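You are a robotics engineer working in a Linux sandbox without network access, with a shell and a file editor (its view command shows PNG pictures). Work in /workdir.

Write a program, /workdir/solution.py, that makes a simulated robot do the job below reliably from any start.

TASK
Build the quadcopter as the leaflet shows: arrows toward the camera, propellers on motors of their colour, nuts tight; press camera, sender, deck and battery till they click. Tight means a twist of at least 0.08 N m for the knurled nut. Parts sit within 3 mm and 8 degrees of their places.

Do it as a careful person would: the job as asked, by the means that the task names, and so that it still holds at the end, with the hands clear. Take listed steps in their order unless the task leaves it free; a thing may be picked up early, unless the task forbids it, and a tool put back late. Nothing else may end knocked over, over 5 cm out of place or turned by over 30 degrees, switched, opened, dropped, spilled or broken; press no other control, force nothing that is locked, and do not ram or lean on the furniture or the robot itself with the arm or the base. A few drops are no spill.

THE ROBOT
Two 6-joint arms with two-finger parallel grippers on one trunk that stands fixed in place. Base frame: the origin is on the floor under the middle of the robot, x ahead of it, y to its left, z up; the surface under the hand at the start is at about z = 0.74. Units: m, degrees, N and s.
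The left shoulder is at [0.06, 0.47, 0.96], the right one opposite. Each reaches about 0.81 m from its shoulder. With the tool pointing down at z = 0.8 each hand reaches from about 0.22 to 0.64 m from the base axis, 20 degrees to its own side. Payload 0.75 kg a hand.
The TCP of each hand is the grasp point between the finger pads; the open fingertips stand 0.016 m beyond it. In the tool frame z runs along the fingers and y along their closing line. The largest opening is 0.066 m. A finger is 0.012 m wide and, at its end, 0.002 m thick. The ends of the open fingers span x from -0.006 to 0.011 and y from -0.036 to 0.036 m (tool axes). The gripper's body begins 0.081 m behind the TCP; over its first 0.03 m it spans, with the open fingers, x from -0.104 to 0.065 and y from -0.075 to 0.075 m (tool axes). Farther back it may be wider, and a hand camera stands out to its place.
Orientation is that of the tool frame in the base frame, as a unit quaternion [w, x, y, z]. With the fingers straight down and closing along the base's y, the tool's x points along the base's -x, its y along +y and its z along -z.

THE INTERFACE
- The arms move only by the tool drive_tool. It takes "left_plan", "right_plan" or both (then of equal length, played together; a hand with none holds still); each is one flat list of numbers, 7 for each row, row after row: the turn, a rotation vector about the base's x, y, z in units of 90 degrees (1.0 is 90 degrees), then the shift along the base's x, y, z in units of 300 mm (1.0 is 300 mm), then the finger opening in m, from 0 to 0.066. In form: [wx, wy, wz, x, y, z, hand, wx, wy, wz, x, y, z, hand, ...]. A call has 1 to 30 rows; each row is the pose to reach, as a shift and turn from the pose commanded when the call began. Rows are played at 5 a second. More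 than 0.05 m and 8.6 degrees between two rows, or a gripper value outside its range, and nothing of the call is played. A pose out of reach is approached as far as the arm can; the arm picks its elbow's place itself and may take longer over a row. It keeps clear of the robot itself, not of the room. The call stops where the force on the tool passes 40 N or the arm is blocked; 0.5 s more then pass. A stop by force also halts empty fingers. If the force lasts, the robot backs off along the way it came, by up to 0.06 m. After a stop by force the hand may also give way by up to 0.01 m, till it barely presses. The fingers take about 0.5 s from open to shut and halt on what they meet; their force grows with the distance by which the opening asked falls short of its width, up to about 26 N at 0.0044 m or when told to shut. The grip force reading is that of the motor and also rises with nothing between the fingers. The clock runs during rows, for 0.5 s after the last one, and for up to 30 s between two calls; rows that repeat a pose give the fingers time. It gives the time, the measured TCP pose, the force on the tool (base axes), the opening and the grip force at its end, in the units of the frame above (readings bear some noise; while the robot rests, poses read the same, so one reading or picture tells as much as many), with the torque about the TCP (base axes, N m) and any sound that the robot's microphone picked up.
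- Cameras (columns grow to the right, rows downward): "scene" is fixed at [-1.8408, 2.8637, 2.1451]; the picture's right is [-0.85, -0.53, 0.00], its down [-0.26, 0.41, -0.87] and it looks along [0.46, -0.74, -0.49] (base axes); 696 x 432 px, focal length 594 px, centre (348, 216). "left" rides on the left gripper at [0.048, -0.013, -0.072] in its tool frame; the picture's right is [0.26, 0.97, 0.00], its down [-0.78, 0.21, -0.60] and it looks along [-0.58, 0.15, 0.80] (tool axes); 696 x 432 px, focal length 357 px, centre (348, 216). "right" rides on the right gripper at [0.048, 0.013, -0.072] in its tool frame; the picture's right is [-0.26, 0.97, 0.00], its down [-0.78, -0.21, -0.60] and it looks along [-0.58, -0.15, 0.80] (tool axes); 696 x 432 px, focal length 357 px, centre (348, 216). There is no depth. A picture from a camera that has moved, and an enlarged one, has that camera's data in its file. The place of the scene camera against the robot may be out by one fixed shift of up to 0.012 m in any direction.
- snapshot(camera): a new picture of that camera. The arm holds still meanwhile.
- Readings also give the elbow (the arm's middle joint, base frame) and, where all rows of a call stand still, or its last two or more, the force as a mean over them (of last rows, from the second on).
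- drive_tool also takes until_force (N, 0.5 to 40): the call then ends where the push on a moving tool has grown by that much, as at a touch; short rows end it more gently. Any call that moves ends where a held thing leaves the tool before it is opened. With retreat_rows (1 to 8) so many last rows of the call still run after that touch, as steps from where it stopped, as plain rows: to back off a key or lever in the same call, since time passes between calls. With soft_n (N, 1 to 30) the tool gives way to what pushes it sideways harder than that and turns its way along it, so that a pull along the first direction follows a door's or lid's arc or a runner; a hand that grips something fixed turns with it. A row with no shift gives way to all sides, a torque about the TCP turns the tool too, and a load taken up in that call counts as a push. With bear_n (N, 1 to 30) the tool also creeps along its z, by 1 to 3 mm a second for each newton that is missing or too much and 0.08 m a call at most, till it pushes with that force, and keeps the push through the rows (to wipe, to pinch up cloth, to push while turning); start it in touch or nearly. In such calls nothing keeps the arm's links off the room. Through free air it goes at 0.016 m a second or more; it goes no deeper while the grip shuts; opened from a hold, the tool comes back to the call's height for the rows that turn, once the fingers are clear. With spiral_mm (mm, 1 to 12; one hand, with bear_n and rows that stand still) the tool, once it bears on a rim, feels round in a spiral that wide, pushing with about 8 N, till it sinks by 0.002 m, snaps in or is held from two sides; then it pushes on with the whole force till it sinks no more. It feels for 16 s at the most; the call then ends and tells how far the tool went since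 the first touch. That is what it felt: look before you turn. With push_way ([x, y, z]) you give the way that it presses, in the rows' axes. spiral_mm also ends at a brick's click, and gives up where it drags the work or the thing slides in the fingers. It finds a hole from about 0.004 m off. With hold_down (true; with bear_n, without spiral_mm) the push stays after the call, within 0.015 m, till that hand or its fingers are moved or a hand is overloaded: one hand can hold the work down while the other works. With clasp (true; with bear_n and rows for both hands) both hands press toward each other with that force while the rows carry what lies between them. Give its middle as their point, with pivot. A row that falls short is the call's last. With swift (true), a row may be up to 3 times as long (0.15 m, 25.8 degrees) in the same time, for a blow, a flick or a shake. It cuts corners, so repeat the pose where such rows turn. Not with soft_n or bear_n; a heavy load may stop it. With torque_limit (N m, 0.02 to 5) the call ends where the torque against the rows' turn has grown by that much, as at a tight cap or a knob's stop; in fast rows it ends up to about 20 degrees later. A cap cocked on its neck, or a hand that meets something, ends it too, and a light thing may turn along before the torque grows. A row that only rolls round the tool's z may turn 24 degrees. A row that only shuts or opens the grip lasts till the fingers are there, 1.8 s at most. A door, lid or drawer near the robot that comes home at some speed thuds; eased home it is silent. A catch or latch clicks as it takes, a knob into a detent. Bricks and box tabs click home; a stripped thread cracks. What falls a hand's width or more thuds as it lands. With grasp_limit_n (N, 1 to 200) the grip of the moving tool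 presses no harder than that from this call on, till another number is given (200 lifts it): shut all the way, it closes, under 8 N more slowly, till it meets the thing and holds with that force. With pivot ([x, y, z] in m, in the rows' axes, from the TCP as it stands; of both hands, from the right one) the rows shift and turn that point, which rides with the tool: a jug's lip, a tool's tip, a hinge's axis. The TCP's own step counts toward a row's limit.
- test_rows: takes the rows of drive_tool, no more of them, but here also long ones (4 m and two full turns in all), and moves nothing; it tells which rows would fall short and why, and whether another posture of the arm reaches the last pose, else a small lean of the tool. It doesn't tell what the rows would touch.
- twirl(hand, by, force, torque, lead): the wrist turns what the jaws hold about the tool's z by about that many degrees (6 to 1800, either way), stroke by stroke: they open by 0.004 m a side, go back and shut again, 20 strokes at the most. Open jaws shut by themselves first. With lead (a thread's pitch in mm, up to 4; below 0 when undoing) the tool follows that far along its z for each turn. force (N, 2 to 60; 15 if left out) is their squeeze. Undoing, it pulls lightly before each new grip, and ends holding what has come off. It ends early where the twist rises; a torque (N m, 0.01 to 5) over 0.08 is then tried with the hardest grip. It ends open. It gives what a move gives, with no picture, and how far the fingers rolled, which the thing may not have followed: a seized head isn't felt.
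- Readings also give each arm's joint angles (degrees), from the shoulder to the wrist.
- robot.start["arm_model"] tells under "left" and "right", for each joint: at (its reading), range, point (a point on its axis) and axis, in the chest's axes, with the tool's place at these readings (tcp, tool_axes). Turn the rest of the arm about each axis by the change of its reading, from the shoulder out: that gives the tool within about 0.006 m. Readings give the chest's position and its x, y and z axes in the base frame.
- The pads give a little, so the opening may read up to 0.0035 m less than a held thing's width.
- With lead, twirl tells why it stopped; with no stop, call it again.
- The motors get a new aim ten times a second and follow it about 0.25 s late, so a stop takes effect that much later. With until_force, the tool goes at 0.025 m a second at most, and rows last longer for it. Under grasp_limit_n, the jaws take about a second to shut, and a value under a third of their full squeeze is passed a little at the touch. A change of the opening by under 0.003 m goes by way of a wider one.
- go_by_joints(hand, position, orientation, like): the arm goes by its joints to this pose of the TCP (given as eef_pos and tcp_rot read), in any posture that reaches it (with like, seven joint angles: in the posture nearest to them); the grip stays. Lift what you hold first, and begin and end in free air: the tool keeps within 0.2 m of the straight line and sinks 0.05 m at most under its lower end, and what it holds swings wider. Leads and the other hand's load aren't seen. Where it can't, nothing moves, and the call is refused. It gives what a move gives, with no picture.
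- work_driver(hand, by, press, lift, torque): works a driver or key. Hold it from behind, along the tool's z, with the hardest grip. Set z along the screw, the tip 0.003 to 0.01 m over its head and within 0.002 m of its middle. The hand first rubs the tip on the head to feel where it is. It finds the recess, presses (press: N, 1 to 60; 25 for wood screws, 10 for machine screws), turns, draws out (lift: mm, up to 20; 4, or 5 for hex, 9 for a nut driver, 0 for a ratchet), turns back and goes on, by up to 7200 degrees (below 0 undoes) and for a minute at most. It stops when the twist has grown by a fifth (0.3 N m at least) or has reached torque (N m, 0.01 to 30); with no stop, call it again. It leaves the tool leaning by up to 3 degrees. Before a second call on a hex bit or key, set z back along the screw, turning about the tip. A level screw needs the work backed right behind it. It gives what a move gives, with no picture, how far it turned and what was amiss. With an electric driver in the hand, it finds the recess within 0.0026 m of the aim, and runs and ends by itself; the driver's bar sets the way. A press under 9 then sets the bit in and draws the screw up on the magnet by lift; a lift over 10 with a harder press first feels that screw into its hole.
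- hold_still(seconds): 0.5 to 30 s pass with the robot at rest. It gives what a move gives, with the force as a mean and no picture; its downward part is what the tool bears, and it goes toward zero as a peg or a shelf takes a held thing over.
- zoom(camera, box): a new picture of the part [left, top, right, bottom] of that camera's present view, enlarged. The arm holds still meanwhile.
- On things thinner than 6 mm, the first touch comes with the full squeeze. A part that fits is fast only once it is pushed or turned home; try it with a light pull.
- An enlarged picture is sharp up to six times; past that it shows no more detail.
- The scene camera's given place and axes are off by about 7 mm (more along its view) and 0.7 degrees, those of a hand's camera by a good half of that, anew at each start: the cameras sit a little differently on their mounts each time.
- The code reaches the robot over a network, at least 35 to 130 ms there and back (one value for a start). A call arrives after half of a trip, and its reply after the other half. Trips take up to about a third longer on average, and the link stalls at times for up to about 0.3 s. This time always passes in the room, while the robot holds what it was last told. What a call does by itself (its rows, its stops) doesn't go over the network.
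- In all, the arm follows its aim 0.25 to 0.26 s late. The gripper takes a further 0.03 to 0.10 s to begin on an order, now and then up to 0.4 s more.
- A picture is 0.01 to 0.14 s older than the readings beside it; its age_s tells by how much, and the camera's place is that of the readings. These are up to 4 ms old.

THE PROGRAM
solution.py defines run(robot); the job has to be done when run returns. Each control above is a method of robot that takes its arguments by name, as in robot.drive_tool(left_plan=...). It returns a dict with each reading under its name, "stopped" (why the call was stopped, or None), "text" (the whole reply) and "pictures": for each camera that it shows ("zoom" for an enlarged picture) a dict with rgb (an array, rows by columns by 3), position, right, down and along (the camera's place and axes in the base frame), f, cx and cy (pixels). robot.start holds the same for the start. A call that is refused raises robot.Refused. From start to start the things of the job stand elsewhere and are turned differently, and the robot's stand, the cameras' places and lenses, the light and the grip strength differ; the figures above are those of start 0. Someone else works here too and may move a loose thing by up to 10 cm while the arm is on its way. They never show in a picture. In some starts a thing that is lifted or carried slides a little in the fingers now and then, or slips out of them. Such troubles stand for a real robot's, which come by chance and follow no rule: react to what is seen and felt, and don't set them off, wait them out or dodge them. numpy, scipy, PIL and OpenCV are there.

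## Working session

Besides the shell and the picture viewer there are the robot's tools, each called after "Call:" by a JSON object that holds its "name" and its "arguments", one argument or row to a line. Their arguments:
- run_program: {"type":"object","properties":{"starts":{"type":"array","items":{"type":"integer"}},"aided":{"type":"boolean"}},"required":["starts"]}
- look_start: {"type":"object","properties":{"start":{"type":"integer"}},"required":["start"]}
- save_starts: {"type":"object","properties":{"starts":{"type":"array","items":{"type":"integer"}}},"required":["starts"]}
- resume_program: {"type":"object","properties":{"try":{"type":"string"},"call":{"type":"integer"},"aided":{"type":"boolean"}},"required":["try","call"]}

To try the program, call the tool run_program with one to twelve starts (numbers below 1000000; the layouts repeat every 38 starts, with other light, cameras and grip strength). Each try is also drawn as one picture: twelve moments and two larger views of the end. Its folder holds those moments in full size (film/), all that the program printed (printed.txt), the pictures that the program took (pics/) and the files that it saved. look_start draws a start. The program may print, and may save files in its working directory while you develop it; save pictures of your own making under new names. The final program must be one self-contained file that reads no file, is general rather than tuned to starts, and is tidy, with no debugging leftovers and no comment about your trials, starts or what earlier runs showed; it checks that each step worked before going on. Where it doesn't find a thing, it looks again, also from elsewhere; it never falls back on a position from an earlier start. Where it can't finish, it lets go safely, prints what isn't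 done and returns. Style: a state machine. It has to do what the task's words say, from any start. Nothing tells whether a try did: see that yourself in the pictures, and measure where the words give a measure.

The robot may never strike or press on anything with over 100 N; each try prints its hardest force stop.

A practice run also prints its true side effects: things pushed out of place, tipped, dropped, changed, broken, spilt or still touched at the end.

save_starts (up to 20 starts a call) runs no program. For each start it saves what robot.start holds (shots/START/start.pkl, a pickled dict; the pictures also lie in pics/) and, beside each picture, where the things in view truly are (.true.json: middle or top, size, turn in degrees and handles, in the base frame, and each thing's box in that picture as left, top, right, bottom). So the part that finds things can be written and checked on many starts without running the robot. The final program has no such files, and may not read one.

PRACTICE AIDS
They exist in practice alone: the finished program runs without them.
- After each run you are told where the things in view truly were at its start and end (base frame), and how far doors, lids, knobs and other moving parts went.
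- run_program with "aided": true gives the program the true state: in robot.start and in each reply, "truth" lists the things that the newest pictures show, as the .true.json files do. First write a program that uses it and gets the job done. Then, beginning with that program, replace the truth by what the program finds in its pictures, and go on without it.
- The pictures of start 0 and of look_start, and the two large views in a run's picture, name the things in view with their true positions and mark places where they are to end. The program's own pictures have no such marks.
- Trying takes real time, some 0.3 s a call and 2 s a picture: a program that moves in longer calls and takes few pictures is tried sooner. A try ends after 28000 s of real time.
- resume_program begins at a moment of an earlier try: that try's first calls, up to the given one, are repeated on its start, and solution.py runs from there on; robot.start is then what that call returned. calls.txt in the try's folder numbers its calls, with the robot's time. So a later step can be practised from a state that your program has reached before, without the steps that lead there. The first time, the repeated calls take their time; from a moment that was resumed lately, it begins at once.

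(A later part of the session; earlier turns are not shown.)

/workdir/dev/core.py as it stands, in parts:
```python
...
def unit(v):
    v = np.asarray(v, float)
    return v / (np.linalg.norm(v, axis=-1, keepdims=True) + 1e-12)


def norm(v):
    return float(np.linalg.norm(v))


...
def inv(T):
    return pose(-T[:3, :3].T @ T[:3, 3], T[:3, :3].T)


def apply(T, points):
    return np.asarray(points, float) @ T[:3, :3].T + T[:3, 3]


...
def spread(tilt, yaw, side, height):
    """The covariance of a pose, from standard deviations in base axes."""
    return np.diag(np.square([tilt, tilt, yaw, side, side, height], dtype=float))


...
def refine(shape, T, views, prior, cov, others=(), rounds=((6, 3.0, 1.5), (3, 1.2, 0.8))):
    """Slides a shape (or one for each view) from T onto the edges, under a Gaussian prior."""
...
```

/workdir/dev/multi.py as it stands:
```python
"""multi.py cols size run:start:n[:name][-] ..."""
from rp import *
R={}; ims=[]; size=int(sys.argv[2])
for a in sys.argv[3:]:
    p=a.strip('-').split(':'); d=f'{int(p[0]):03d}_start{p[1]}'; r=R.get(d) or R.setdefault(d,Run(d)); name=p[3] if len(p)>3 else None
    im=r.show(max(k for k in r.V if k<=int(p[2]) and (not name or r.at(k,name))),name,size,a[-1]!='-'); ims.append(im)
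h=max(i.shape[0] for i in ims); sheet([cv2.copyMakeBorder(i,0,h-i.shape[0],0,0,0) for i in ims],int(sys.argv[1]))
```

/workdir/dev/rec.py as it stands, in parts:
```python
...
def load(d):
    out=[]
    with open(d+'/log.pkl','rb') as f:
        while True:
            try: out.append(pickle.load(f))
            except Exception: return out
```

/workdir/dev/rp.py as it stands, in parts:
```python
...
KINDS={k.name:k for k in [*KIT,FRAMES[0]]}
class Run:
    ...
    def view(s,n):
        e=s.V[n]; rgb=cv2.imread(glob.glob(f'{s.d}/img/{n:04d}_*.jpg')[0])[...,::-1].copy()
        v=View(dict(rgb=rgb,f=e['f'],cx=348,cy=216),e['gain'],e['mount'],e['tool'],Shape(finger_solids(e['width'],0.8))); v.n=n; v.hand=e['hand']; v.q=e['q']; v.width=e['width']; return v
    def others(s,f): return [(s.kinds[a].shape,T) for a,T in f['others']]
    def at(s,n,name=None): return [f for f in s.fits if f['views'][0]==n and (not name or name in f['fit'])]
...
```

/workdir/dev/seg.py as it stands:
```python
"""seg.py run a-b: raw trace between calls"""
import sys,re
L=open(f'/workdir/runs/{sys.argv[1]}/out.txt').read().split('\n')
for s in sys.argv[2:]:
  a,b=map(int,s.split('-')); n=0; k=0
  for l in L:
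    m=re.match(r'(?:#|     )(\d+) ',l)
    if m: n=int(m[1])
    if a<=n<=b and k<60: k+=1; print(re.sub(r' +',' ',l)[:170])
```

```bash
cd /workdir; cat src/d_vision.py src/e_arm.py src/j_hand.py
```

```text
# ---------------------------------------------------------------------------- pictures

WOOD_COLOUR = np.array([196.0, 150.0, 101.0])


def ramp(value, zero, one):
    return np.clip((value - zero) / (one - zero), 0, 1)


def colour_table():
    """How well each of 64 ** 3 white-balanced colours suits each material."""
    level = (np.arange(64, dtype=np.float32) * 4 + 2) / 255
    rgb = np.stack(np.meshgrid(level, level, level, indexing='ij'), -1).reshape(1, -1, 3)
    hue, sat, val = cv2.cvtColor(rgb, cv2.COLOR_RGB2HSV)[0].T

    def tint(low, high, soft, pale):
        off = np.abs(wrapped(hue - (low + high) / 2)) - (high - low) / 2
        return ramp(off, soft, 0) * ramp(sat, pale - 0.12, pale) * ramp(sat * val, 0.03, 0.08)

    plain = np.maximum(ramp(sat, 0.4, 0.25), ramp(val, 0.35, 0.2))
    return np.array([np.ones_like(hue), np.ones_like(hue), np.ones_like(hue),
                     plain * ramp(val, 0.95, 0.6), plain, plain * ramp(val, 0.2, 0.4),
                     tint(-14, 6, 6, 0.4), tint(9, 23, 5, 0.52), tint(44, 62, 6, 0.45),
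                     tint(85, 150, 15, 0.3), tint(205, 238, 10, 0.38), tint(258, 335, 14, 0.3),
                     np.maximum(tint(258, 335, 14, 0.14), tint(330, 364, 6, 0.35) * ramp(val, 0.62, 0.5)),
                     tint(26, 39, 5, 0.33)], np.float32)


SUITS = colour_table()


def suits(material, rgb):
    """How well colours suit a material, from 0 to 1."""
    level = rgb.astype(np.int32) >> 2
    return SUITS[material, level[..., 0] << 12 | level[..., 1] << 6 | level[..., 2]]


def white_balance(pictures):
    """Channel gains that give the table's wood its usual hue."""
    rgb = np.concatenate([p[::4, ::4].reshape(-1, 3) for p in pictures]).astype(np.float32)
    hue, sat, val = cv2.cvtColor(rgb[None] / 255, cv2.COLOR_RGB2HSV)[0].T
    wood = (hue > 20) & (hue < 44) & (sat > 0.3) & (val > 0.35) & (val < 0.97)
    if wood.sum() < 200:
        return np.ones(3)
    gain = np.median(WOOD_COLOUR / rgb[wood].clip(1) * rgb[wood, 1:2], axis=0)
    return gain / gain[1]


class View:
    """A hand camera's picture with that camera's pose (x right, y down, z along the view)."""

    def __init__(self, picture, gain, mount, tool, fingers=None):
        self.f, self.centre = picture['f'], np.array([picture['cx'], picture['cy']]) - 0.5
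        self.rgb = cv2.convertScaleAbs(
            cv2.GaussianBlur(picture['rgb'] * np.float32(gain), (0, 0), 0.7))
        self.size = np.array(self.rgb.shape[1::-1])
        self.mount, self.fingers = mount, fingers
        self.move(tool)

    def move(self, tool):
        self.tool, self.T = tool, tool @ self.mount
        self.eye = self.T[:3, 3]

    def project(self, points):
        local = (np.asarray(points, float) - self.eye) @ self.T[:3, :3]
        depth = np.maximum(local[..., 2], 1e-3)
        return self.centre + self.f * local[..., :2] / depth[..., None], depth

    def rays(self, pixels):
        flat = (np.asarray(pixels, float) - self.centre) / self.f
        return flat @ self.T[:3, :2].T + self.T[:3, 2]

    def on_plane(self, pixels, z):
        rays = self.rays(pixels)
        return self.eye + rays * (z - self.eye[2]) / np.minimum(rays[..., 2:], -1e-3)

    def inside(self, pixels, margin=4):
        return ((pixels > margin) & (pixels < self.size - 1 - margin)).all(-1)

    def clear(self, points):
        """Which points are in the picture and not behind the fingers."""
        pixels, depth = self.project(points)
        free = self.inside(pixels)
        if self.fingers:
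            free[free] = self.fingers.cast(self.tool, self.eye, self.rays(pixels[free]))[0] > depth[free]
        return free

    def at(self, pixels):
        """The colours of the nearest pixels."""
        whole = np.clip(np.rint(pixels), 0, self.size - 1).astype(np.int32)
        return self.rgb.reshape(-1, 3)[whole[..., 1] * self.size[0] + whole[..., 0]]


# ---------------------------------------------------------------------------- fitting shapes

def edge_worth(inner, outer, step, inner_colour, outer_colour):
    """How much a colour step looks like the edge between an inner and an outer material."""
    size = np.sqrt((step ** 2).sum(-1))
    worth = size ** 2 / (size ** 2 + 22.0 ** 2)
    worth = worth * (0.03 + suits(inner, inner_colour)) * (0.1 + 0.9 * suits(outer, outer_colour))
    worth *= 1 - 0.85 * ((inner >= RED) & (outer == ANY)) * suits(inner, outer_colour)
    brighter = ((inner == DARK) & (outer == ANY) | (outer == WHITE) & (inner != WHITE)
                | (inner == DARK) & (outer == GREY))
    darker = (inner == WHITE) & (outer != WHITE) & (outer != ANY)
    rise = step.sum(-1)
    return worth * np.where(brighter & (rise < 0) | darker & (rise > 0), 0.25, 1)


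class Outline:
    """The edges of a shape that a view should show, with the materials on their two sides."""

    def __init__(self, shape, T, view, others=(), most=900):
        self.view = view
        eye = apply(inv(T), view.eye)
        samples, solid = shape.edges(eye)
        facing = np.einsum('nkj,nj->nk', samples[:, 2:], eye - samples[:, 0]).max(1) > 0
        pixels, depth = view.project(apply(T, samples[:, 0]))
        index = np.flatnonzero(facing & view.inside(pixels))
        if len(index):
            share = min(view.f / np.median(depth[index]) / 1.5, 1.6 * most / len(index))
            index = index[(np.arange(len(index)) * share) % 1 < share]
        samples, solid, pixels, depth = samples[index], solid[index], pixels[index], depth[index]
        self.points, self.tangents = samples[:, 0], samples[:, 1]
        normal = self.place(T)[1]
        rays = view.rays(np.concatenate([pixels - 0.6 * normal, pixels + 0.6 * normal]))
        hit, which, material, face = shape.cast(T, view.eye, rays)
        for other, place in others:
            d, _, m, _ = other.cast(place, view.eye, rays)
            nearer = d < hit - 0.05
            hit[nearer], which[nearer], material[nearer] = d[nearer], -2, m[nearer]
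        hit, which, material = hit.reshape(2, -1), which.reshape(2, -1), material.reshape(2, -1)
        face = face.reshape(2, -1, 3)
        slack = 0.3 + 3.0 * depth / view.f
        own = (which == solid) & (np.abs(hit - depth) < 5 + slack)
        hidden = ((which != solid) & (hit < depth - slack)).any(0)
        flush = (material[0] == material[1]) & ((face[0] * face[1]).sum(1) > 0.9)
        keep = own.any(0) & ~hidden & ~flush & view.clear(apply(T, self.points))
        keep &= (material != DARK).any(0)
        self.index, self.solid, self.points = index[keep], solid[keep], self.points[keep]
        self.tangents = np.where(own[0, :, None], self.tangents, -self.tangents)[keep]
        self.inner, self.outer = np.where(own[0], material, material[::-1])[:, keep]
        lit = np.where(own[0], face @ T[2, :3], face[::-1] @ T[2, :3])[:, keep].clip(0)
        faint = (self.inner == self.outer) | (self.inner == METAL) | (self.inner == WHITE)
        contrast = np.where(self.inner == self.outer, np.abs(lit[0] - lit[1]), lit[0])
        self.weight = np.where(faint, 0.35 + 0.65 * contrast, 1.0)

    def place(self, T):
        """Pixels, outward normals and depths of the samples with the shape at T."""
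        pixels, depth = self.view.project(apply(T, self.points))
        along = unit(self.view.project(apply(T, self.points + 0.05 * self.tangents))[0] - pixels)
        return pixels, along[:, ::-1] * [1, -1], depth

    def scores(self, T, shifts, gap=2.0, most=160):
        """The mean edge worth for each shift of the outline in the picture."""
        some = slice(None, None, len(self.points) // most + 1)
        pixels, normal, _ = self.place(T)
        a = self.view.at((pixels - gap * normal)[some, None] + shifts)
        b = self.view.at((pixels + gap * normal)[some, None] + shifts)
        worth = edge_worth(self.inner[some, None], self.outer[some, None], np.float32(b) - a, a, b)
        return self.weight[some] @ worth / (self.weight[some].sum() + 3)

    def measure(self, T, reach):
        """Finds the candidate edges across each sample."""
        self.pixels, self.normal, _ = self.place(T)
        steps = np.arange(-reach - 2, reach + 3)
        line = self.pixels[:, None] + steps[:, None] * self.normal[:, None]
        along = (self.normal[:, ::-1] * [1, -1])[:, None]
        rgb = sum(np.float32(cv2.remap(self.view.rgb, np.float32(line + k * along), None,
                                       cv2.INTER_CUBIC, borderMode=cv2.BORDER_REPLICATE))
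                  for k in (-1, 0, 1)) / 3
        colour = self.view.at(line)
        step = rgb[:, 2:] - rgb[:, :-2]
        size = np.linalg.norm(step, axis=2)
        before, here, after = size[:, :-2], size[:, 1:-1], size[:, 2:]
        peak = (here >= before) & (here > after)
        self.offsets = steps[2:-2] + peak * 0.5 * (after - before) / np.maximum(
            2 * here - before - after, 1e-6)
        self.worth = peak * edge_worth(self.inner[:, None], self.outer[:, None], step[:, 1:-1],
                                       colour[:, :-4], colour[:, 4:])
        self.worth *= np.sqrt(here / (cv2.dilate(here, np.ones((1, 7))) + 1e-6))

    def residuals(self, T, width):
        """Distance to the likeliest edge, its weight and the Jacobian, for each sample."""
        world = apply(T, self.points)
        pixels, depth = self.view.project(world)
        miss = self.offsets - ((pixels - self.pixels) * self.normal).sum(1, keepdims=True)
        likely = self.worth * np.exp(-0.5 * (miss / width) ** 2)
        rows, best = np.arange(len(miss)), likely.argmax(1)
        slant = -((pixels - self.view.centre) * self.normal).sum(1) / self.view.f
        pull = np.c_[self.normal, slant] @ self.view.T[:3, :3].T * (self.view.f / depth)[:, None]
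        jacobian = np.c_[np.radians(np.cross(world - T[:3, 3], pull)), pull]
        return miss[rows, best], likely[rows, best] * self.weight, jacobian


class Fit:
    """A fitted pose, its covariance, the share of the expected edges found, and their number."""

    def __init__(self, T, cov, quality=0.0, support=0.0):
        self.T, self.cov, self.quality, self.support = T, cov, quality, support
        self.merit = 0.0


def refine(shape, T, views, prior, cov, others=(), rounds=((6, 3.0, 1.5), (3, 1.2, 0.8))):
    """Slides a shape (or one for each view) from T onto the edges, under a Gaussian prior."""
    stiffness = np.linalg.inv(cov)
    shapes = shape if isinstance(shape, list) else [shape] * len(views)
    result = Fit(T, cov)
    for reach, wide, narrow in rounds:
        outlines = [Outline(s, T, view, others) for s, view in zip(shapes, views)]
        outlines = [o for o in outlines if len(o.points) > 5]
        if not outlines:
            return Fit(T, cov)
        for outline in outlines:
            outline.measure(T, reach)
        for width in np.geomspace(wide, narrow, 6):
            miss, weight, J = map(np.concatenate, zip(*[o.residuals(T, width) for o in outlines]))
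            trust = weight / width ** 2
            H = J.T @ (J * trust[:, None]) + stiffness
            T = nudged(T, np.linalg.solve(H, J.T @ (trust * miss)
                                          + stiffness @ difference(prior, T)))
        expected = sum(o.weight.sum() for o in outlines)
        result = Fit(T, np.linalg.inv(H), weight.sum() / (expected + 3), weight.sum())
    return result


def sweep(shape, guesses, view, cov, reach, others=()):
    """Shifts each guessed pose over the picture by up to reach mm; the best come first."""
    found = []
    for T in guesses:
        outline = Outline(shape, T, view, others, most=250)
        if len(outline.points) < 8:
            continue
        middle = apply(T, outline.points.mean(0))
        pixel, depth = view.project(middle)
        span = reach * view.f / depth
        pitch = max(2.0, span / 12)
        line = np.arange(-np.ceil(span / pitch), np.ceil(span / pitch) + 1) * pitch
        shifts = np.stack(np.meshgrid(line, line), -1).reshape(-1, 2)
        shifts = shifts[np.linalg.norm(shifts, axis=1) <= span + pitch]
        score = outline.scores(T, shifts, gap=0.5 + 0.75 * pitch)
        score *= 1 - 0.1 * (shifts ** 2).sum(1) / (span + pitch) ** 2
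        J = (view.project(middle + np.eye(3))[0] - pixel).T
        move = cov[3:, 3:] @ J.T @ np.linalg.solve(J @ cov[3:, 3:] @ J.T, shifts[score.argmax()])
        found.append((score.max(), shifted(T, move), T))
    return sorted(found, key=lambda item: -item[0])


def locate(shape, guesses, views, cov, reach, others=(), tries=2):
    """The best fit of a shape near any of the guessed poses."""
    best = Fit(guesses[0], cov)
    for _, T, guess in sweep(shape, guesses, views[0], cov, reach, others)[:tries]:
        fit = refine(shape, T, views, guess, cov, others)
        if fit.quality > best.quality:
            best = fit
    return best
# ---------------------------------------------------------------------------- one arm

COMPLIANCE = np.array([0.12, 0.141, 0.107, 0.7, 0.45, 0.7])


class Trouble(Exception):
    """Something didn't go as planned."""


class Arm:
    """Drives one arm by its joints, against their sag, friction and zero offsets."""

    def __init__(self, robot, hand):
        self.robot, self.hand = robot, hand
        self.offsets, self.mount, self.gain = np.zeros(6), nominal_mount(hand), np.ones(3)
        self.bias = np.zeros(6)
        self.opening, self.sounds, self.aim_known = OPEN, '', False
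        self.read(robot.start)
        self.aim = self.q.copy()

    def read(self, reply):
        hand = self.hand
        q = np.array(reply[hand + '_joint angles'])[[0, 1, 3, 4, 5, 6]] * JOINT_SIGN[hand]
        place = forward(hand, q)[:3, 3]
        J = jacobian(hand, q, place)[3:]
        miss = 1e3 * np.array(reply[hand + '_eef_pos']) - place
        self.q = q + J.T @ np.linalg.solve(J @ J.T + 12 * np.eye(3), miss)
        self.width = 1e3 * reply[hand + '_width']
        self.force = np.array(reply[hand + '_contact_force'])
        self.torque = np.array(reply[hand + '_wrist_torque'])
        self.stopped = reply['stopped'] or ''
        self.sounds += str(reply.get('heard') or '')

    @property
    def tool(self):
        return forward(self.hand, self.q + self.offsets)

    def joints_for(self, T):
        return inverse(self.hand, T) - self.offsets

    def reaches(self, T, bend=24.0):
        """Whether a pose, or each of a stack, is within reach with room to spare."""
        q = self.joints_for(T)
        return ((q > JOINT_LOW) & (q < JOINT_HIGH)).all(-1) & (q[..., 2] > bend)

    def aim_for(self, q, step):
        """The aim that brings the joints to q by this step."""
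        sag, band = slack(self.hand, q)
        return q - sag - self.bias + band * np.clip(step / [0.1, 0.15, 0.4, 0.2, 0.2, 0.4], -1, 1)

    def play(self, aims, openings=None, **options):
        """Plays joint aims as rows; False if the call was stopped."""
        openings = [self.opening] * len(aims) if openings is None else openings
        for first in range(0, len(aims), 30):
            start, rows = forward(self.hand, self.aim), []
            for aim, opening in list(zip(aims, openings))[first:first + 30]:
                step = difference(forward(self.hand, aim), start)
                rows += [*step[:3] / 90, *step[3:] / 300, min(opening, OPEN) / 1e3]
                self.aim, self.opening = aim, opening
            self.read(self.robot.drive_tool(**{self.hand + '_plan': [float(v) for v in rows]},
                                            **options))
            if self.stopped:
                self.aim, self.aim_known = self.aim_for(self.q, np.zeros(6)), False
                return False
        return True

    def steps(self, a, b, least=1):
        """Aims from a to b, each within one row's reach of the last."""
        for count in itertools.count(least):
            aims = np.linspace(a, b, count + 1)
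            poses = [forward(self.hand, aim) for aim in aims]
            gaps = np.array([difference(*pair) for pair in zip(poses, poses[1:])]).reshape(-1, 2, 3)
            if (np.linalg.norm(gaps, axis=2) < [8.2, 47]).all() and np.abs(b - a).max() < 20 * count:
                return list(aims[1:])

    def follow(self, poses, pace=40.0, opening=None, free=True):
        """Goes through tool poses at pace mm a row. A free move also teaches the joints' bias."""
        aims, last = [self.aim], self.q
        for q in self.joints_for(np.array(poses)):
            if not (np.abs(q) < 174).all():
                raise Trouble('a pose is out of reach')
            shift = norm(forward(self.hand, q)[:3, 3] - forward(self.hand, last)[:3, 3])
            aims += self.steps(aims[-1], self.aim_for(q, q - last), 1 + int(shift / pace))
            last = q
        if not self.play(aims[1:], None if opening is None else [opening] * len(aims)):
            raise Trouble(self.stopped)
        if free:
            self.bias = self.bias + (0.3 if shift < 30 else 0.1) * np.clip(self.q - last, -0.6, 0.6)

    def line(self, T, pace=40.0, **options):
        start = self.tool
        way = difference(T, start)
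        count = 1 + int(norm(way[3:]) / 25)
        self.follow([nudged(start, way * (k + 1) / count) for k in range(count)], pace, **options)

    def settle(self, T, pace=8.0, **options):
        """Goes straight to a pose and corrects what is left."""
        for _ in range(3):
            self.line(T, pace, **options)
            if not 0.9 < norm(difference(T, self.tool)[3:]) < 5:
                break

    def roll(self, angle, opening, **options):
        """Sets the fingers, then turns the last joint alone to an angle."""
        aims = np.linspace(self.aim, [*self.aim[:5], angle], 2 + int(abs(angle - self.aim[5]) / 23))
        aims = list(aims[int(opening == self.opening):])
        self.play(aims, [opening] * len(aims), **options)

    def twist(self):
        """The torque against a rising last joint."""
        return -self.torque @ self.tool[:3, 2]

    def bearing(self, force, point, slide, before=np.zeros(3)):
        """The aim that presses a point straight down from here, while the wrist alone turns it
        by slide[0] degrees and shifts it by slide[1:], coming from the slide before."""
        J = jacobian(self.hand, self.q + self.offsets, point)
        wrist = np.linalg.solve(J[2:5, 3:].T @ J[2:5, 3:] + 0.03 * np.eye(3), J[2:5, 3:].T)
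        aim = self.aim_for(self.q + np.r_[0, 0, 0, wrist @ slide],
                           np.r_[0, 0.15 * force, 0, wrist @ (slide - before)])
        return aim - force * np.degrees(J[5]) / 1e3 * COMPLIANCE

    def bear(self, force, point, slide=np.zeros(3), rows=1):
        if not self.play(self.steps(self.aim, self.bearing(force, point, slide), rows)):
            raise Trouble(self.stopped)

    def tap(self, force, point, slides):
        """Eases a point, slides it and presses it down again, once for each slide."""
        aims = [self.bearing(push, point, slide, before)
                for before, slide in zip([np.zeros(3), *slides], slides)
                for push in (-0.4, -0.4, force, force)]
        if not self.play(aims):
            raise Trouble(self.stopped)

    def jump(self, T):
        """Goes to a pose in free air by the robot's own joint move, which also resets the aim."""
        q = self.joints_for(T)
        self.bias = np.zeros(6)
        aim = self.aim_for(q, q - self.q)
        T = forward(self.hand, aim)
        turned = np.roll(Rotation.from_matrix(T[:3, :3]).as_quat(), 1)
        self.read(self.robot.go_by_joints(hand=self.hand, position=(T[:3, 3] / 1e3).tolist(),
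                                          orientation=turned.tolist()))
        self.aim, self.aim_known = aim, not self.stopped

    def look(self):
        reply = self.robot.snapshot(camera=self.hand)
        self.sounds += str(reply.get('heard') or '')
        view = View(reply['pictures'][self.hand], self.gain, self.mount, self.tool,
                    Shape(finger_solids(self.width, 0.8)))
        view.arm, view.q = self, self.q
        return view

    def grip(self, opening):
        self.play([self.aim], [opening])
# ---------------------------------------------------------------------------- a hand in the room

class Hand(Arm):
    """An arm that finds its way through the room and knows what it holds, and how."""

    def __init__(self, robot, hand, room):
        super().__init__(robot, hand)
        self.room, self.load, self.hold, self.held_width = room, None, None, 0.0
        self.tries = 0
        self.rest = pose([300, 470 * SIDE[hand], 1020], ry(180))

    @property
    def dropped(self):
        return self.load is not None and (
            'left the tool' in self.stopped or self.width < 0.6 * self.held_width)

    def play(self, aims, openings=None, **options):
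        done = super().play(aims, openings, **options)
        if self.load:
            self.room.put(self.load, self.tool @ self.hold)
        if self.dropped:
            raise Trouble(f'the {self.load.kind.name} slipped out of the fingers')
        return done

    def clearances(self, tools, heights, margin=10):
        """How far the gripper and its load stay above everything, at each of some poses."""
        width = round(self.width) if self.load else OPEN
        points = np.concatenate(gripper_points(width, width))[::2]
        if self.load:
            points = np.r_[points, apply(self.hold, self.room.points_of(self.load))]
        return heights.clearance(apply_all(np.array(tools), points), margin)

    def obstacles(self):
        return self.room.heights(self.room.with_riders(self.load) if self.load else ())

    def within_reach(self, T, inward=0.0):
        """A pose drawn toward the shoulder by so much, or as far as it takes to reach it."""
        toward = unit((SHOULDER[self.hand] - T[:3, 3]) * [1, 1, 0])
        poses = np.array([shifted(T, toward * (inward + more)) for more in range(0, 90, 3)])
        return poses[(self.joints_for(poses)[:, 2] > 22).argmax()]

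    def above(self, T, least):
        """The lowest free pose that is at least so high over T."""
        poses = [raised(T, least + more) for more in range(0, 80, 5)]
        free = self.clearances(poses, self.obstacles(), 6) > 7
        return self.within_reach(poses[free.argmax()])

    def travel(self, T, opening=None):
        """Goes to a pose in free air by the lowest way that clears everything."""
        if not self.aim_known:
            self.jump(self.within_reach(raised(self.tool, 15)))
        heights, ends, best = self.obstacles(), (self.tool, T), (-np.inf, [T])
        first, last = np.minimum(self.clearances(ends, heights) - 3, 16)
        low = min(end[2, 3] for end in ends)
        for lift, inward in sorted(itertools.product(range(0, 300, 12), (0, 50, 130)), key=sum):
            turns = [self.within_reach(raised(end, max(0, low + lift - end[2, 3])), inward) for end in ends]
            q = self.joints_for(np.array([ends[0], *turns, T]))
            if not np.isfinite(q).all():
                continue
            spare = min(self.clearances([forward(self.hand, between + self.offsets) for between in
                                         np.linspace(a, b, 3 + int(norm((b - a) * [2, 2, 2, 1, 1, 0.5]) / 4))],
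                                        heights).min() - wanted
                        for a, b, wanted in zip(q, q[1:], (first, 16, last)))
            if spare > best[0]:
                best = spare, [way for way, end in zip(turns, ends) if norm(way - end) > 3] + [T]
            if spare >= 0:
                break
        self.follow(best[1], 15 if self.load is self.room.frame else 40, opening, free=False)

    def withdraw(self, height=45.0):
        self.line(self.above(self.tool, height), 12, free=self.load is not self.room.frame)

    def let_go(self):
        """Lowers the load on to whatever is under it and leaves it there."""
        self.line(raised(self.tool, -self.clearances([self.tool], self.obstacles(), 0)[0]), 6, free=False)
        self.load = None
        self.grip(self.width + 8)
        self.withdraw()

    def park(self):
        if norm(self.tool - self.rest) > 25:
            self.travel(self.rest, None if self.load else OPEN)

    def viewpoints(self, point, distance, count):
        """Free poses that show a point from different sides and with different rolls of the wrist."""
        angles = np.array(list(itertools.product(range(-180, 180, 10), range(-35, 41, 5))))
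        sight = self.mount[:3, 3] + distance * unit([-0.54, 0.14 * SIDE[self.hand], 0.83])
        poses = np.array([pose(point, rz(yaw) @ ry(180 - pitch)) for yaw, pitch in angles]) @ pose(-sight)
        good = self.reaches(poses) & (self.clearances(poses, self.obstacles(), 20) > 40)
        good &= poses[:, 0, 3] - 100 * poses[:, 0, 2] > 240
        rolls = self.joints_for(poses)[:, 5]
        for k, roll in enumerate(np.linspace(-125, 125, count) * (1 if self.q[5] < 0 else -1)):
            if good.any():
                misfit = np.abs(rolls - roll) + 1.5 * np.abs(angles[:, 1] - (-30, 10)[k % 2])
                best = np.where(good, misfit, np.inf).argmin()
                good &= np.abs(angles - angles[best]).sum(1) > 20
                yield poses[best]

    def look_from(self, T):
        self.travel(T, None if self.load else OPEN)
        return self.look()
```

```bash
cd /workdir/dev; cat rec.py | head -50; python - <<'E' 2>&1 | head -60
from rp import *
r=Run('023_start3'); L=r.log
e=L[797]; print(e.keys(), e['r'].keys())
for x in e['r']['truth']: print(x)
E
```

```text
import pickle, time, cv2, numpy as np, os
class Rec:
    """wraps robot; logs calls to log.pkl (appended) and pictures to img/"""
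    def __init__(s,robot):
        s._r=robot; s.start=robot.start; s.Refused=robot.Refused; s._n=0; s._f=open('log.pkl','wb'); s._t=time.time(); s.tag=''
        os.makedirs('img',exist_ok=True); s._log('start',{},robot.start)
    def _log(s,name,kw,r):
        d={k:v for k,v in r.items() if k!='pictures'}
        d['pictures']={}
        for k,p in r.get('pictures',{}).items():
            fn=f'img/{s._n:04d}_{k}.jpg'; cv2.imwrite(fn,p['rgb'][...,::-1],[cv2.IMWRITE_JPEG_QUALITY,97,cv2.IMWRITE_JPEG_SAMPLING_FACTOR,cv2.IMWRITE_JPEG_SAMPLING_FACTOR_444])
            d['pictures'][k]={a:b for a,b in p.items() if a!='rgb'}; d['pictures'][k]['file']=os.path.abspath(fn)
        pickle.dump(dict(n=s._n,name=name,kw=kw,r=d,wall=time.time()-s._t,tag=s.tag),s._f); s._f.flush(); s._n+=1
    def __getattr__(s,name):
        f=getattr(s._r,name)
        def g(**kw):
            r=f(**kw); s._log(name,kw,r); return r
        return g
def load(d):
    out=[]
    with open(d+'/log.pkl','rb') as f:
        while True:
            try: out.append(pickle.load(f))
            except Exception: return out
dict_keys(['n', 'name', 'kw', 'r', 'wall', 'tag']) dict_keys(['stopped', 'text', 'taken', 'truth', 'pictures'])
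{'name': 'quadcopter frame', 'centre': [0.438, -0.062, 0.763], 'size': [0.193, 0.193, 0.047], 'yaw': 74.0, 'tilt': 0, 'foot_top_z': [0.74, 0.787]}
{'name': 'red power board', 'centre': [0.438, -0.061, 0.754], 'size': [0.044, 0.042, 0.006], 'yaw': 74.0, 'tilt': 0, 'foot_top_z': [0.751, 0.757]}
{'name': 'orange stack spacer', 'centre': [0.438, -0.061, 0.759], 'size': [0.038, 0.038, 0.005], 'yaw': 164.0, 'tilt': 0, 'foot_top_z': [0.757, 0.762]}
{'name': 'blue flight board', 'centre': [0.439, -0.061, 0.765], 'size': [0.038, 0.038, 0.006], 'yaw': 74.0, 'tilt': 0, 'foot_top_z': [0.762, 0.768]}
{'name': 'purple standoff', 'centre': [0.389, -0.065, 0.765], 'size': [0.01, 0.01, 0.028], 'yaw': 41.0, 'tilt': 0, 'foot_top_z': [0.751, 0.779]}
{'name': 'purple standoff', 'centre': [0.398, -0.033, 0.765], 'size': [0.01, 0.01, 0.028], 'yaw': 96.0, 'tilt': 0, 'foot_top_z': [0.751, 0.779]}
{'name': 'purple standoff', 'centre': [0.487, -0.058, 0.765], 'size': [0.01, 0.01, 0.028], 'yaw': 98.0, 'tilt': 0, 'foot_top_z': [0.751, 0.779]}
{'name': 'blue propeller', 'centre': [0.495, -0.163, 0.774], 'size': [0.127, 0.014, 0.008], 'yaw': -105.0, 'tilt': 0, 'foot_top_z': [0.77, 0.778]}
{'name': 'blue propeller', 'centre': [0.381, 0.04, 0.774], 'size': [0.127, 0.014, 0.008], 'yaw': 73.0, 'tilt': 0, 'foot_top_z': [0.77, 0.778]}
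{'name': 'green propeller', 'centre': [0.539, -0.005, 0.774], 'size': [0.127, 0.014, 0.008], 'yaw': -106.0, 'tilt': 0, 'foot_top_z': [0.77, 0.778]}
{'name': 'white flight camera', 'centre': [0.505, -0.08, 0.761], 'size': [0.019, 0.026, 0.02], 'yaw': 75.0, 'tilt': 0, 'foot_top_z': [0.751, 0.771]}
{'name': 'silver video sender', 'centre': [0.377, -0.044, 0.773], 'size': [0.024, 0.014, 0.044], 'yaw': 74.0, 'tilt': 0, 'foot_top_z': [0.751, 0.795]}
{'name': 'top deck', 'centre': [0.438, -0.062, 0.785], 'size': [0.044, 0.108, 0.012], 'yaw': 74.0, 'tilt': 0, 'foot_top_z': [0.779, 0.791]}
{'name': 'yellow flight battery', 'centre': [0.452, 0.382, 0.755], 'size': [0.035, 0.072, 0.03], 'yaw': -22.0, 'tilt': 0, 'foot_top_z': [0.74, 0.77]}
{'name': 'knurled nut', 'centre': [0.495, -0.163, 0.784], 'size': [0.017, 0.017, 0.012], 'yaw': -36.0, 'tilt': 0, 'foot_top_z': [0.778, 0.79]}
{'name': 'knurled nut', 'centre': [0.379, 0.036, 0.793], 'size': [0.017, 0.017, 0.012], 'yaw': 173.0, 'tilt': 3, 'foot_top_z': [0.787, 0.8]}
```

```bash
cd /workdir/dev; cat > t_depth.py <<'E'
from rp import *
import sys
TN={'nut':'knurled nut','standoff':'purple standoff','camera':'white flight camera','sender':'silver video sender','battery':'yellow flight battery','deck':'top deck','blue propeller':'blue propeller','green propeller':'green propeller','power board':'red power board','flight board':'blue flight board','spacer':'orange stack spacer'}
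rows=[]
for d in sorted(glob.glob('/workdir/runs/023_start*')):
    r=Run(d); L=r.log; groups=[]
    for m in r.mis:
        if groups and groups[-1][-1]['kind']==m['kind'] and m['n']-groups[-1][-1]['n']<8: groups[-1].append(m)
        else: groups.append([m])
    for g in groups:
        name=g[0]['kind']; K=KINDS[name]; E=[]
        for m in g[-4:]:
            n=m['n']; 
            if n not in r.V: continue
            tr=L[n]['r'].get('truth') or []; fr=[x for x in tr if 'frame' in x['name']]
            ff=r.at(n,'frame')
            if not fr or not ff: continue
            v=r.view(n); T=m['tool']@m['hold']; F=ff[-1]['T']
            c=K.shape.corners; mid=apply(T,(c.min(0)+c.max(0))/2)
            c=[x for x in tr if x['name']==TN[name]]
            if not c: continue
            x=min(c,key=lambda x:norm(np.array(x['centre'])*1e3-mid))
            true=(np.array(x['centre'])-fr[0]['centre'])*1e3; est=mid-apply(F,[0,0,23.3])
            s=unit(mid-v.eye); e=est-true
            cov=spread(0.7,1,1,1); cov[3:,3:]+=100*np.outer(s,s)
            f=refine(K.shape,T,[v],T,cov,r.others(r.at(n,name)[-1])); f=refine(K.shape,f.T,[v],T,cov,r.others(r.at(n,name)[-1]))
            G=refine(r.kinds['frame'].shape,F,[v],F,spread(1,3,10,10),r.others(ff[-1]))
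            p=apply(inv(F),mid)
            E.append([e@s,norm(np.cross(e,s)),(f.T-T)[:3,3]@s,(apply(G.T,p)-mid)@s,G.support])
        if E: rows.append((name,d[-7:],g[0]['n'],*np.mean(E,0)))
pickle.dump(rows,open('/tmp/depth.pkl','wb'))
for name in TN:
    a=np.array([x[3:] for x in rows if x[0]==name]); e=a[:,0]
    st=lambda e:f'{e.mean():5.1f}±{e.std():.1f} max {np.abs(e-e.mean()).max():.1f}'
    print(f'{name:16}{len(a):3} kept',st(e),'| free load',st(e+a[:,2]),'| free frame',st(e-a[:,3]),'| both',st(e+a[:,2]-a[:,3]),f'| across {a[:,1].mean():.1f}')
E
time python t_depth.py 2>&1 | tail -15
```

```text
nut              41 kept  -1.4±10.0 max 57.2 | free load  -1.8±10.3 max 57.9 | free frame  -1.2±10.0 max 57.3 | both  -1.6±10.3 max 58.0 | across 6.6
standoff         40 kept   0.4±0.9 max 2.1 | free load   0.4±1.2 max 3.4 | free frame   0.4±0.9 max 2.2 | both   0.4±1.2 max 3.4 | across 0.6
camera           10 kept   0.7±1.3 max 3.6 | free load   0.9±0.8 max 2.1 | free frame   0.7±1.3 max 3.5 | both   0.9±0.7 max 2.0 | across 0.6
sender           10 kept   1.0±0.4 max 0.8 | free load   0.8±0.6 max 1.0 | free frame   1.1±0.4 max 0.8 | both   0.8±0.6 max 1.1 | across 0.7
battery           6 kept   1.3±1.1 max 2.1 | free load   1.6±1.3 max 2.0 | free frame   1.4±1.3 max 2.5 | both   1.6±1.4 max 2.1 | across 0.8
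deck             10 kept   0.3±0.3 max 0.6 | free load   0.3±0.4 max 0.6 | free frame   0.3±0.3 max 0.5 | both   0.3±0.3 max 0.6 | across 0.5
blue propeller   21 kept   0.3±0.8 max 2.2 | free load   0.2±1.2 max 3.9 | free frame   0.3±0.8 max 2.0 | both   0.2±1.2 max 3.7 | across 0.9
green propeller  20 kept   0.5±0.8 max 1.8 | free load   0.4±0.9 max 1.8 | free frame   0.6±0.8 max 1.8 | both   0.4±0.8 max 1.8 | across 0.9
power board      10 kept   0.1±0.4 max 0.9 | free load  -0.0±0.4 max 1.0 | free frame   0.0±0.4 max 0.8 | both  -0.0±0.4 max 1.0 | across 0.6
flight board     10 kept   0.1±0.2 max 0.3 | free load   0.1±0.2 max 0.3 | free frame   0.1±0.2 max 0.3 | both   0.1±0.2 max 0.3 | across 0.5
spacer           10 kept   0.6±0.2 max 0.3 | free load   0.6±0.2 max 0.4 | free frame   0.6±0.2 max 0.4 | both   0.5±0.2 max 0.4 | across 0.6
real	1m53.005s
user	1m48.390s
sys	0m1.707s
```

```bash
cd /workdir/dev; python - <<'E' 2>&1 | head -60
import pickle,numpy as np
R=[x for x in pickle.load(open('/tmp/depth.pkl','rb')) if x[0]=='nut' and x[4]<4]
print(' | '.join(f'{x[1][-2:]}:{x[2]} {x[3]:.1f} {x[3]+x[5]:.1f} {x[6]:.1f}' for x in R))
a=np.array([x[3:] for x in R]); print(len(a),a[:,0].mean(),a[:,0].std(),(a[:,0]+a[:,2]).mean(),(a[:,0]+a[:,2]).std())
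E
python multi.py 4 340 23:3:797:nut 23:3:797:nut- 23:2:782:nut 23:2:782:nut- 23:14:640:nut 23:14:640:nut- 23:4:700:nut 23:4:700:nut-
```

```text
10:627 1.6 1.5 -0.2 | 10:717 0.4 -0.4 -0.4 | 10:800 1.6 1.0 -0.3 | 10:858 0.2 0.5 0.0 | 14:628 1.7 1.0 0.0 | 14:661 0.9 0.5 -0.1 | 14:786 3.2 2.0 0.1 | 14:851 0.4 0.5 0.0 | 14:933 0.9 0.8 -0.4 | 16:654 1.1 0.8 -0.2 | 16:741 0.3 0.1 0.0 | 16:804 0.9 0.2 -0.1 | 16:866 -0.6 0.8 -0.1 | t2:704 0.3 0.5 -0.1 | t2:818 1.4 -0.3 0.4 | t2:906 -1.1 -0.8 -0.4 | t2:1092 1.1 0.3 -0.2 | 29:611 1.6 0.5 -0.3 | 29:673 -0.3 -0.1 0.1 | 29:731 -0.1 0.9 -0.2 | 29:789 -0.6 0.9 -0.1 | t3:579 1.9 0.6 -0.2 | t3:671 -0.9 -0.7 -0.6 | t3:965 -0.7 0.4 -0.1 | 31:686 -0.1 0.8 0.1 | 31:840 0.5 0.6 0.0 | 31:928 1.0 1.4 -0.0 | t4:622 0.2 -0.1 -0.1 | t4:736 2.3 1.9 -0.0 | t4:858 3.0 0.7 0.1 | t6:646 1.3 -0.1 -0.4 | t6:713 1.1 0.1 -0.1 | t6:784 1.2 0.6 -0.1 | t6:895 -0.0 -0.2 -0.1 | t7:597 2.0 1.6 -0.0 | t7:666 -0.2 -0.1 -0.1 | t7:726 0.1 -0.7 -0.4 | t7:825 2.2 0.8 -0.3
38 0.7827101108745235 1.030223086937279 0.4959507351077175 0.666651868655769
```

View /tmp/m.png

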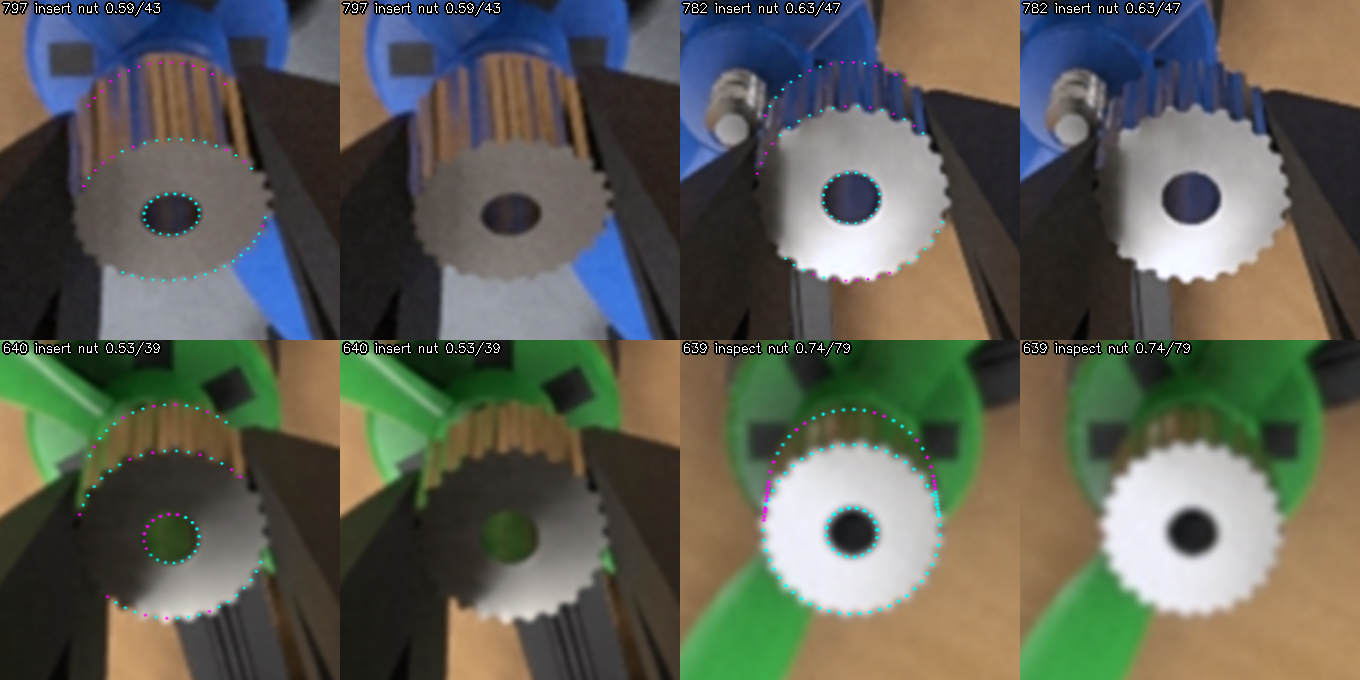

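```bash
cd /workdir/dev; python seg.py 023_start2 764-783 | grep -v 'nut q'; python - <<'E' 2>&1 | head -60
import pickle,numpy as np
print([(x[1],x[2],np.round(x[3:],1)) for x in pickle.load(open('/tmp/depth.pkl','rb')) if x[4]>2.0])
E
python multi.py 2 680 23:2:768 23:2:782 23:3:791 23:3:797
```

```text
#767 carry 1978s
#768 align 1982s
 768 frame q0.23 s33 [ 0. -0.1 -5.8 2. 2. 0.1]
 768 frame q0.22 s41 [-0.2 -0.1 1.6 -0.4 5.1 0.5]
 MISFIT nut [ 0.1 0.3 -4.2 -3.1 14.6 -14.3] F [-1.8 -0.6 0.2] 
 770 frame q0.18 s32 [ 0. -0.1 1.3 0.3 -1.3 -0. ]
 770 frame q0.19 s34 [-0.1 -0. 1.3 0.3 -1.4 0. ]
 MISFIT nut [ 0.6 -0. 0.2 -0.1 0.7 -13.6] F [-2.9 -5.4 0.1] 
#772 insert 1991s
 772 frame q0.18 s27 [-0.4 0.6 0.3 0.7 -0.1 -1.1]
 772 frame q0.18 s27 [-0.4 0.6 0.3 0.7 -0.1 -1.1]
 MISFIT nut [ 0.1 0.3 0. -0.2 -0.4 -5.7] F [0.1 1.6 2. ] 
 774 frame q0.14 s20 [-0.1 0.2 0.3 1.1 -0. -1. ]
 774 frame q0.16 s23 [-0.2 0.3 0.6 0.7 -0.3 -0.5]
 MISFIT nut [ 0.2 0.3 -0.1 -0.1 -0.1 -4.9] F [-0.3 0. 2.3] 
 776 frame q0.15 s22 [-0.3 0.2 0.6 0.6 -0.5 -0.7]
 776 frame q0.16 s23 [-0.3 0.2 0.6 0.7 -0.4 -0.7]
 MISFIT nut [ 0.2 0.3 -0. -0.2 -0. -4. ] F [ 0.6 -0.3 1.3] 
 778 frame q0.15 s23 [-0.1 0.2 0.4 0.8 -0.7 -0.9]
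 778 frame q0.15 s22 [-0.2 0.3 0.6 0.8 -0.5 -0.9]
 MISFIT nut [ 0.9 -0.1 -0.1 1.1 2.2 -0.3] F [-2.7 -2.8 1.5] 
 780 frame q0.15 s22 [-0.2 0. 1.1 1.1 0.1 -1.2]
 780 frame q0.15 s22 [-0.2 0. 1.1 1.1 0.1 -1.1]
 MISFIT nut [ 1. -0. -0.1 1.4 1.7 1.2] F [-2.2 -4.2 4.8] 
 782 frame q0.14 s21 [-0.5 0. 1.6 0.5 0.5 -0.7]
 782 frame q0.10 s17 [-0.1 0.1 -0.1 -0.5 -6. 0. ]
 MISFIT nut [ 1. 0.1 -0.1 1. 1. 1.5] F [-3.8 -6.8 8.9] 
 sounds F [-3.8 -6.8 8.9] tq [-0.1, 0.01, 0.01]
#783 release 2018s
[('_start2', 768, array([-1. ,  5.9, -0.1, -3.4, 27.7])), ('start29', 470, array([ 8.000e-01,  2.400e+00, -1.000e-01, -1.000e-01,  1.446e+02])), ('_start3', 731, array([-5.860e+01,  1.544e+02, -1.000e+00, -1.000e-01,  6.440e+01])), ('_start3', 791, array([-26.3,  77.5,  -3.7,   0. , 331.8]))]
```

View /tmp/m.png

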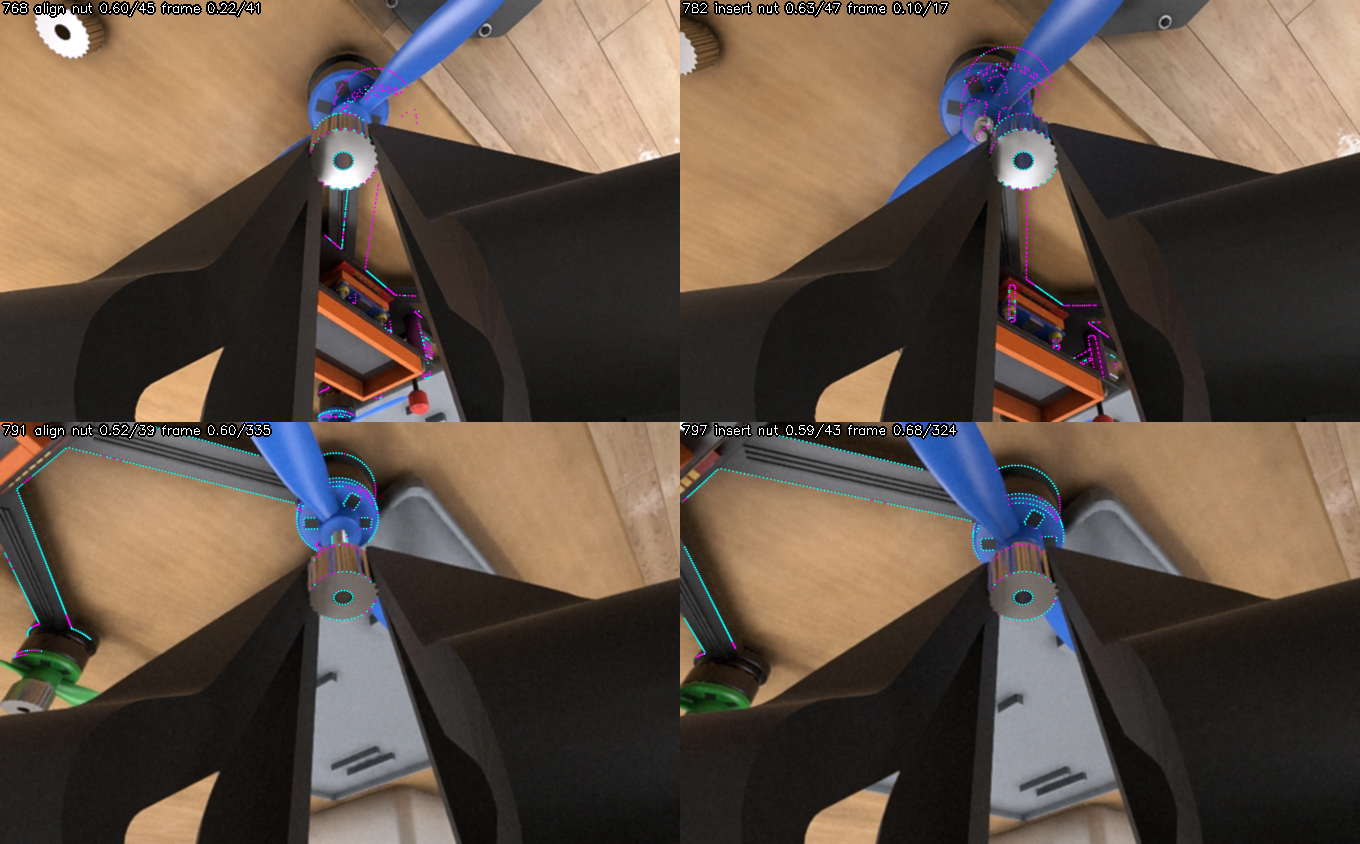

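```bash
cd /workdir/dev
python - <<'E' 2>&1 | head -90
from rp import *
for d,a,b,P in(('023_start14',677,722,(349,-68)),('023_start31',940,978,None)):
    r=Run(d); L=r.log; print(d)
    for e in L[a:b]:
        x=e['r']
        if 'right_width' in x:
            h='right' if 'right_plan' in e['kw'] else 'left'; pos=np.array(x[h+'_eef_pos'])*1e3
            if 'torque_limit' in e['kw']: print('  ',e['n'],'w',round(x[h+'_width']*1e3,1),'q6',x[h+'_joint angles'][-1],pos.round(1).tolist(),x[h+'_contact_force'],(x['stopped'] or '')[:30],x.get('heard') or '')
        elif x.get('truth'):
            n=[t for t in x['truth'] if 'nut' in t['name']]; f=[t for t in x['truth'] if 'frame' in t['name']]
            t=min(n,key=lambda t:norm(np.array(t['centre'])*1e3-r.V[e['n']]['tool'][:3,3])) if n else None
            print(e['n'],t and (t['centre'],t['yaw'],t['tilt']),f and (f[0]['centre'][:2],f[0]['yaw']),[round(f['q'],2) for f in r.at(e['n'])])
E
```

```text
023_start14
678 ([0.352, -0.068, 0.789], 133.0, 0) ([0.415, 0.03], -78.0) [np.float64(0.47)]
680 ([0.352, -0.068, 0.789], 133.0, 0) ([0.415, 0.03], -78.0) [np.float64(0.55)]
   684 w 16.0 q6 168.0 [350.5, -67.1, 801.1] [1.6, 2.6, 0.9]  
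686 ([0.351, -0.069, 0.788], 159.0, 0) ([0.414, 0.029], -78.0) [np.float64(0.55)]
   687 w 14.8 q6 167.6 [349.9, -68.3, 800.7] [-0.5, -0.2, 0.6]  
689 ([0.351, -0.069, 0.788], -177.0, 0) ([0.414, 0.029], -78.0) [np.float64(0.53)]
   690 w 15.6 q6 167.5 [349.4, -67.7, 800.8] [-0.2, 0.1, 0.0]  
692 ([0.35, -0.068, 0.787], -151.0, 0) ([0.413, 0.029], -78.0) [np.float64(0.54)]
   693 w 15.2 q6 167.5 [349.7, -67.6, 800.3] [3.4, 3.4, 0.0]  
695 ([0.35, -0.069, 0.786], -125.0, 0) ([0.413, 0.029], -78.0) [np.float64(0.55)]
   696 w 14.8 q6 167.3 [349.9, -67.9, 801.0] [-2.9, -3.1, -0.3]  
698 ([0.351, -0.069, 0.785], -91.0, 0) ([0.413, 0.028], -78.0) [np.float64(0.54)]
   702 w 16.0 q6 167.4 [350.1, -66.8, 798.8] [1.3, 1.2, 0.2]  
704 ([0.351, -0.068, 0.785], -63.0, 0) ([0.414, 0.029], -78.0) [np.float64(0.52)]
   705 w 14.8 q6 -15.2 [349.3, -66.8, 798.9] [0.9, 1.5, 0.9] stopped in row 10 (right hand) 
712 ([0.351, -0.064, 0.784], 132.0, 0) ([0.416, 0.032], -79.0) [np.float64(0.55)]
   716 w 10.4 q6 -138.3 [351.4, -61.3, 798.6] [2.4, 3.7, 1.3] stopped in row 4 (right hand): 
721 ([0.343, -0.065, 0.784], 145.0, 0) ([0.411, 0.029], -81.0) [np.float64(0.36)]
023_start31
941 ([0.284, 0.059, 0.784], -43.0, 0) ([0.364, -0.025], 89.0) [np.float64(0.77), np.float64(0.44)]
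943 ([0.28, -0.105, 0.789], 169.0, 0) ([0.364, -0.025], 89.0) [np.float64(0.62)]
945 ([0.28, -0.105, 0.789], 169.0, 0) ([0.364, -0.025], 89.0) [np.float64(0.66)]
   949 w 15.6 q6 167.4 [282.8, -109.4, 804.2] [3.1, 4.1, 0.4]  
951 ([0.279, -0.106, 0.788], -165.0, 0) ([0.363, -0.026], 89.0) [np.float64(0.67)]
   955 w 14.6 q6 168.0 [282.7, -110.5, 803.3] [-1.2, -2.6, 1.4]  
957 ([0.279, -0.107, 0.788], -136.0, 0) ([0.362, -0.027], 89.0) [np.float64(0.66)]
   958 w 15.8 q6 167.6 [281.8, -111.4, 801.6] [-0.2, 0.1, 1.7]  
960 ([0.278, -0.108, 0.787], -108.0, 0) ([0.362, -0.027], 89.0) [np.float64(0.69)]
   961 w 14.6 q6 167.5 [280.4, -112.1, 800.8] [-1.9, -1.3, -0.3]  
963 ([0.277, -0.108, 0.786], -86.0, 0) ([0.361, -0.029], 89.0) [np.float64(0.68)]
   964 w 14.6 q6 167.6 [280.1, -111.5, 800.7] [0.3, -0.1, 0.1]  
966 ([0.276, -0.109, 0.785], -47.0, 0) ([0.36, -0.03], 88.0) [np.float64(0.71)]
   970 w 15.8 q6 168.1 [277.9, -113.0, 800.6] [-0.4, -0.1, 0.4]  
972 ([0.275, -0.107, 0.785], -20.0, 0) ([0.36, -0.029], 88.0) [np.float64(0.65)]
   973 w 0.0 q6 9.3 [277.8, -112.5, 800.9] [-1.7, -1.9, 1.1] stopped in row 11 (right hand) 
977 ([0.283, -0.1, 0.784], 168.0, 0) ([0.369, -0.022], 87.0) [np.float64(0.27)]
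```

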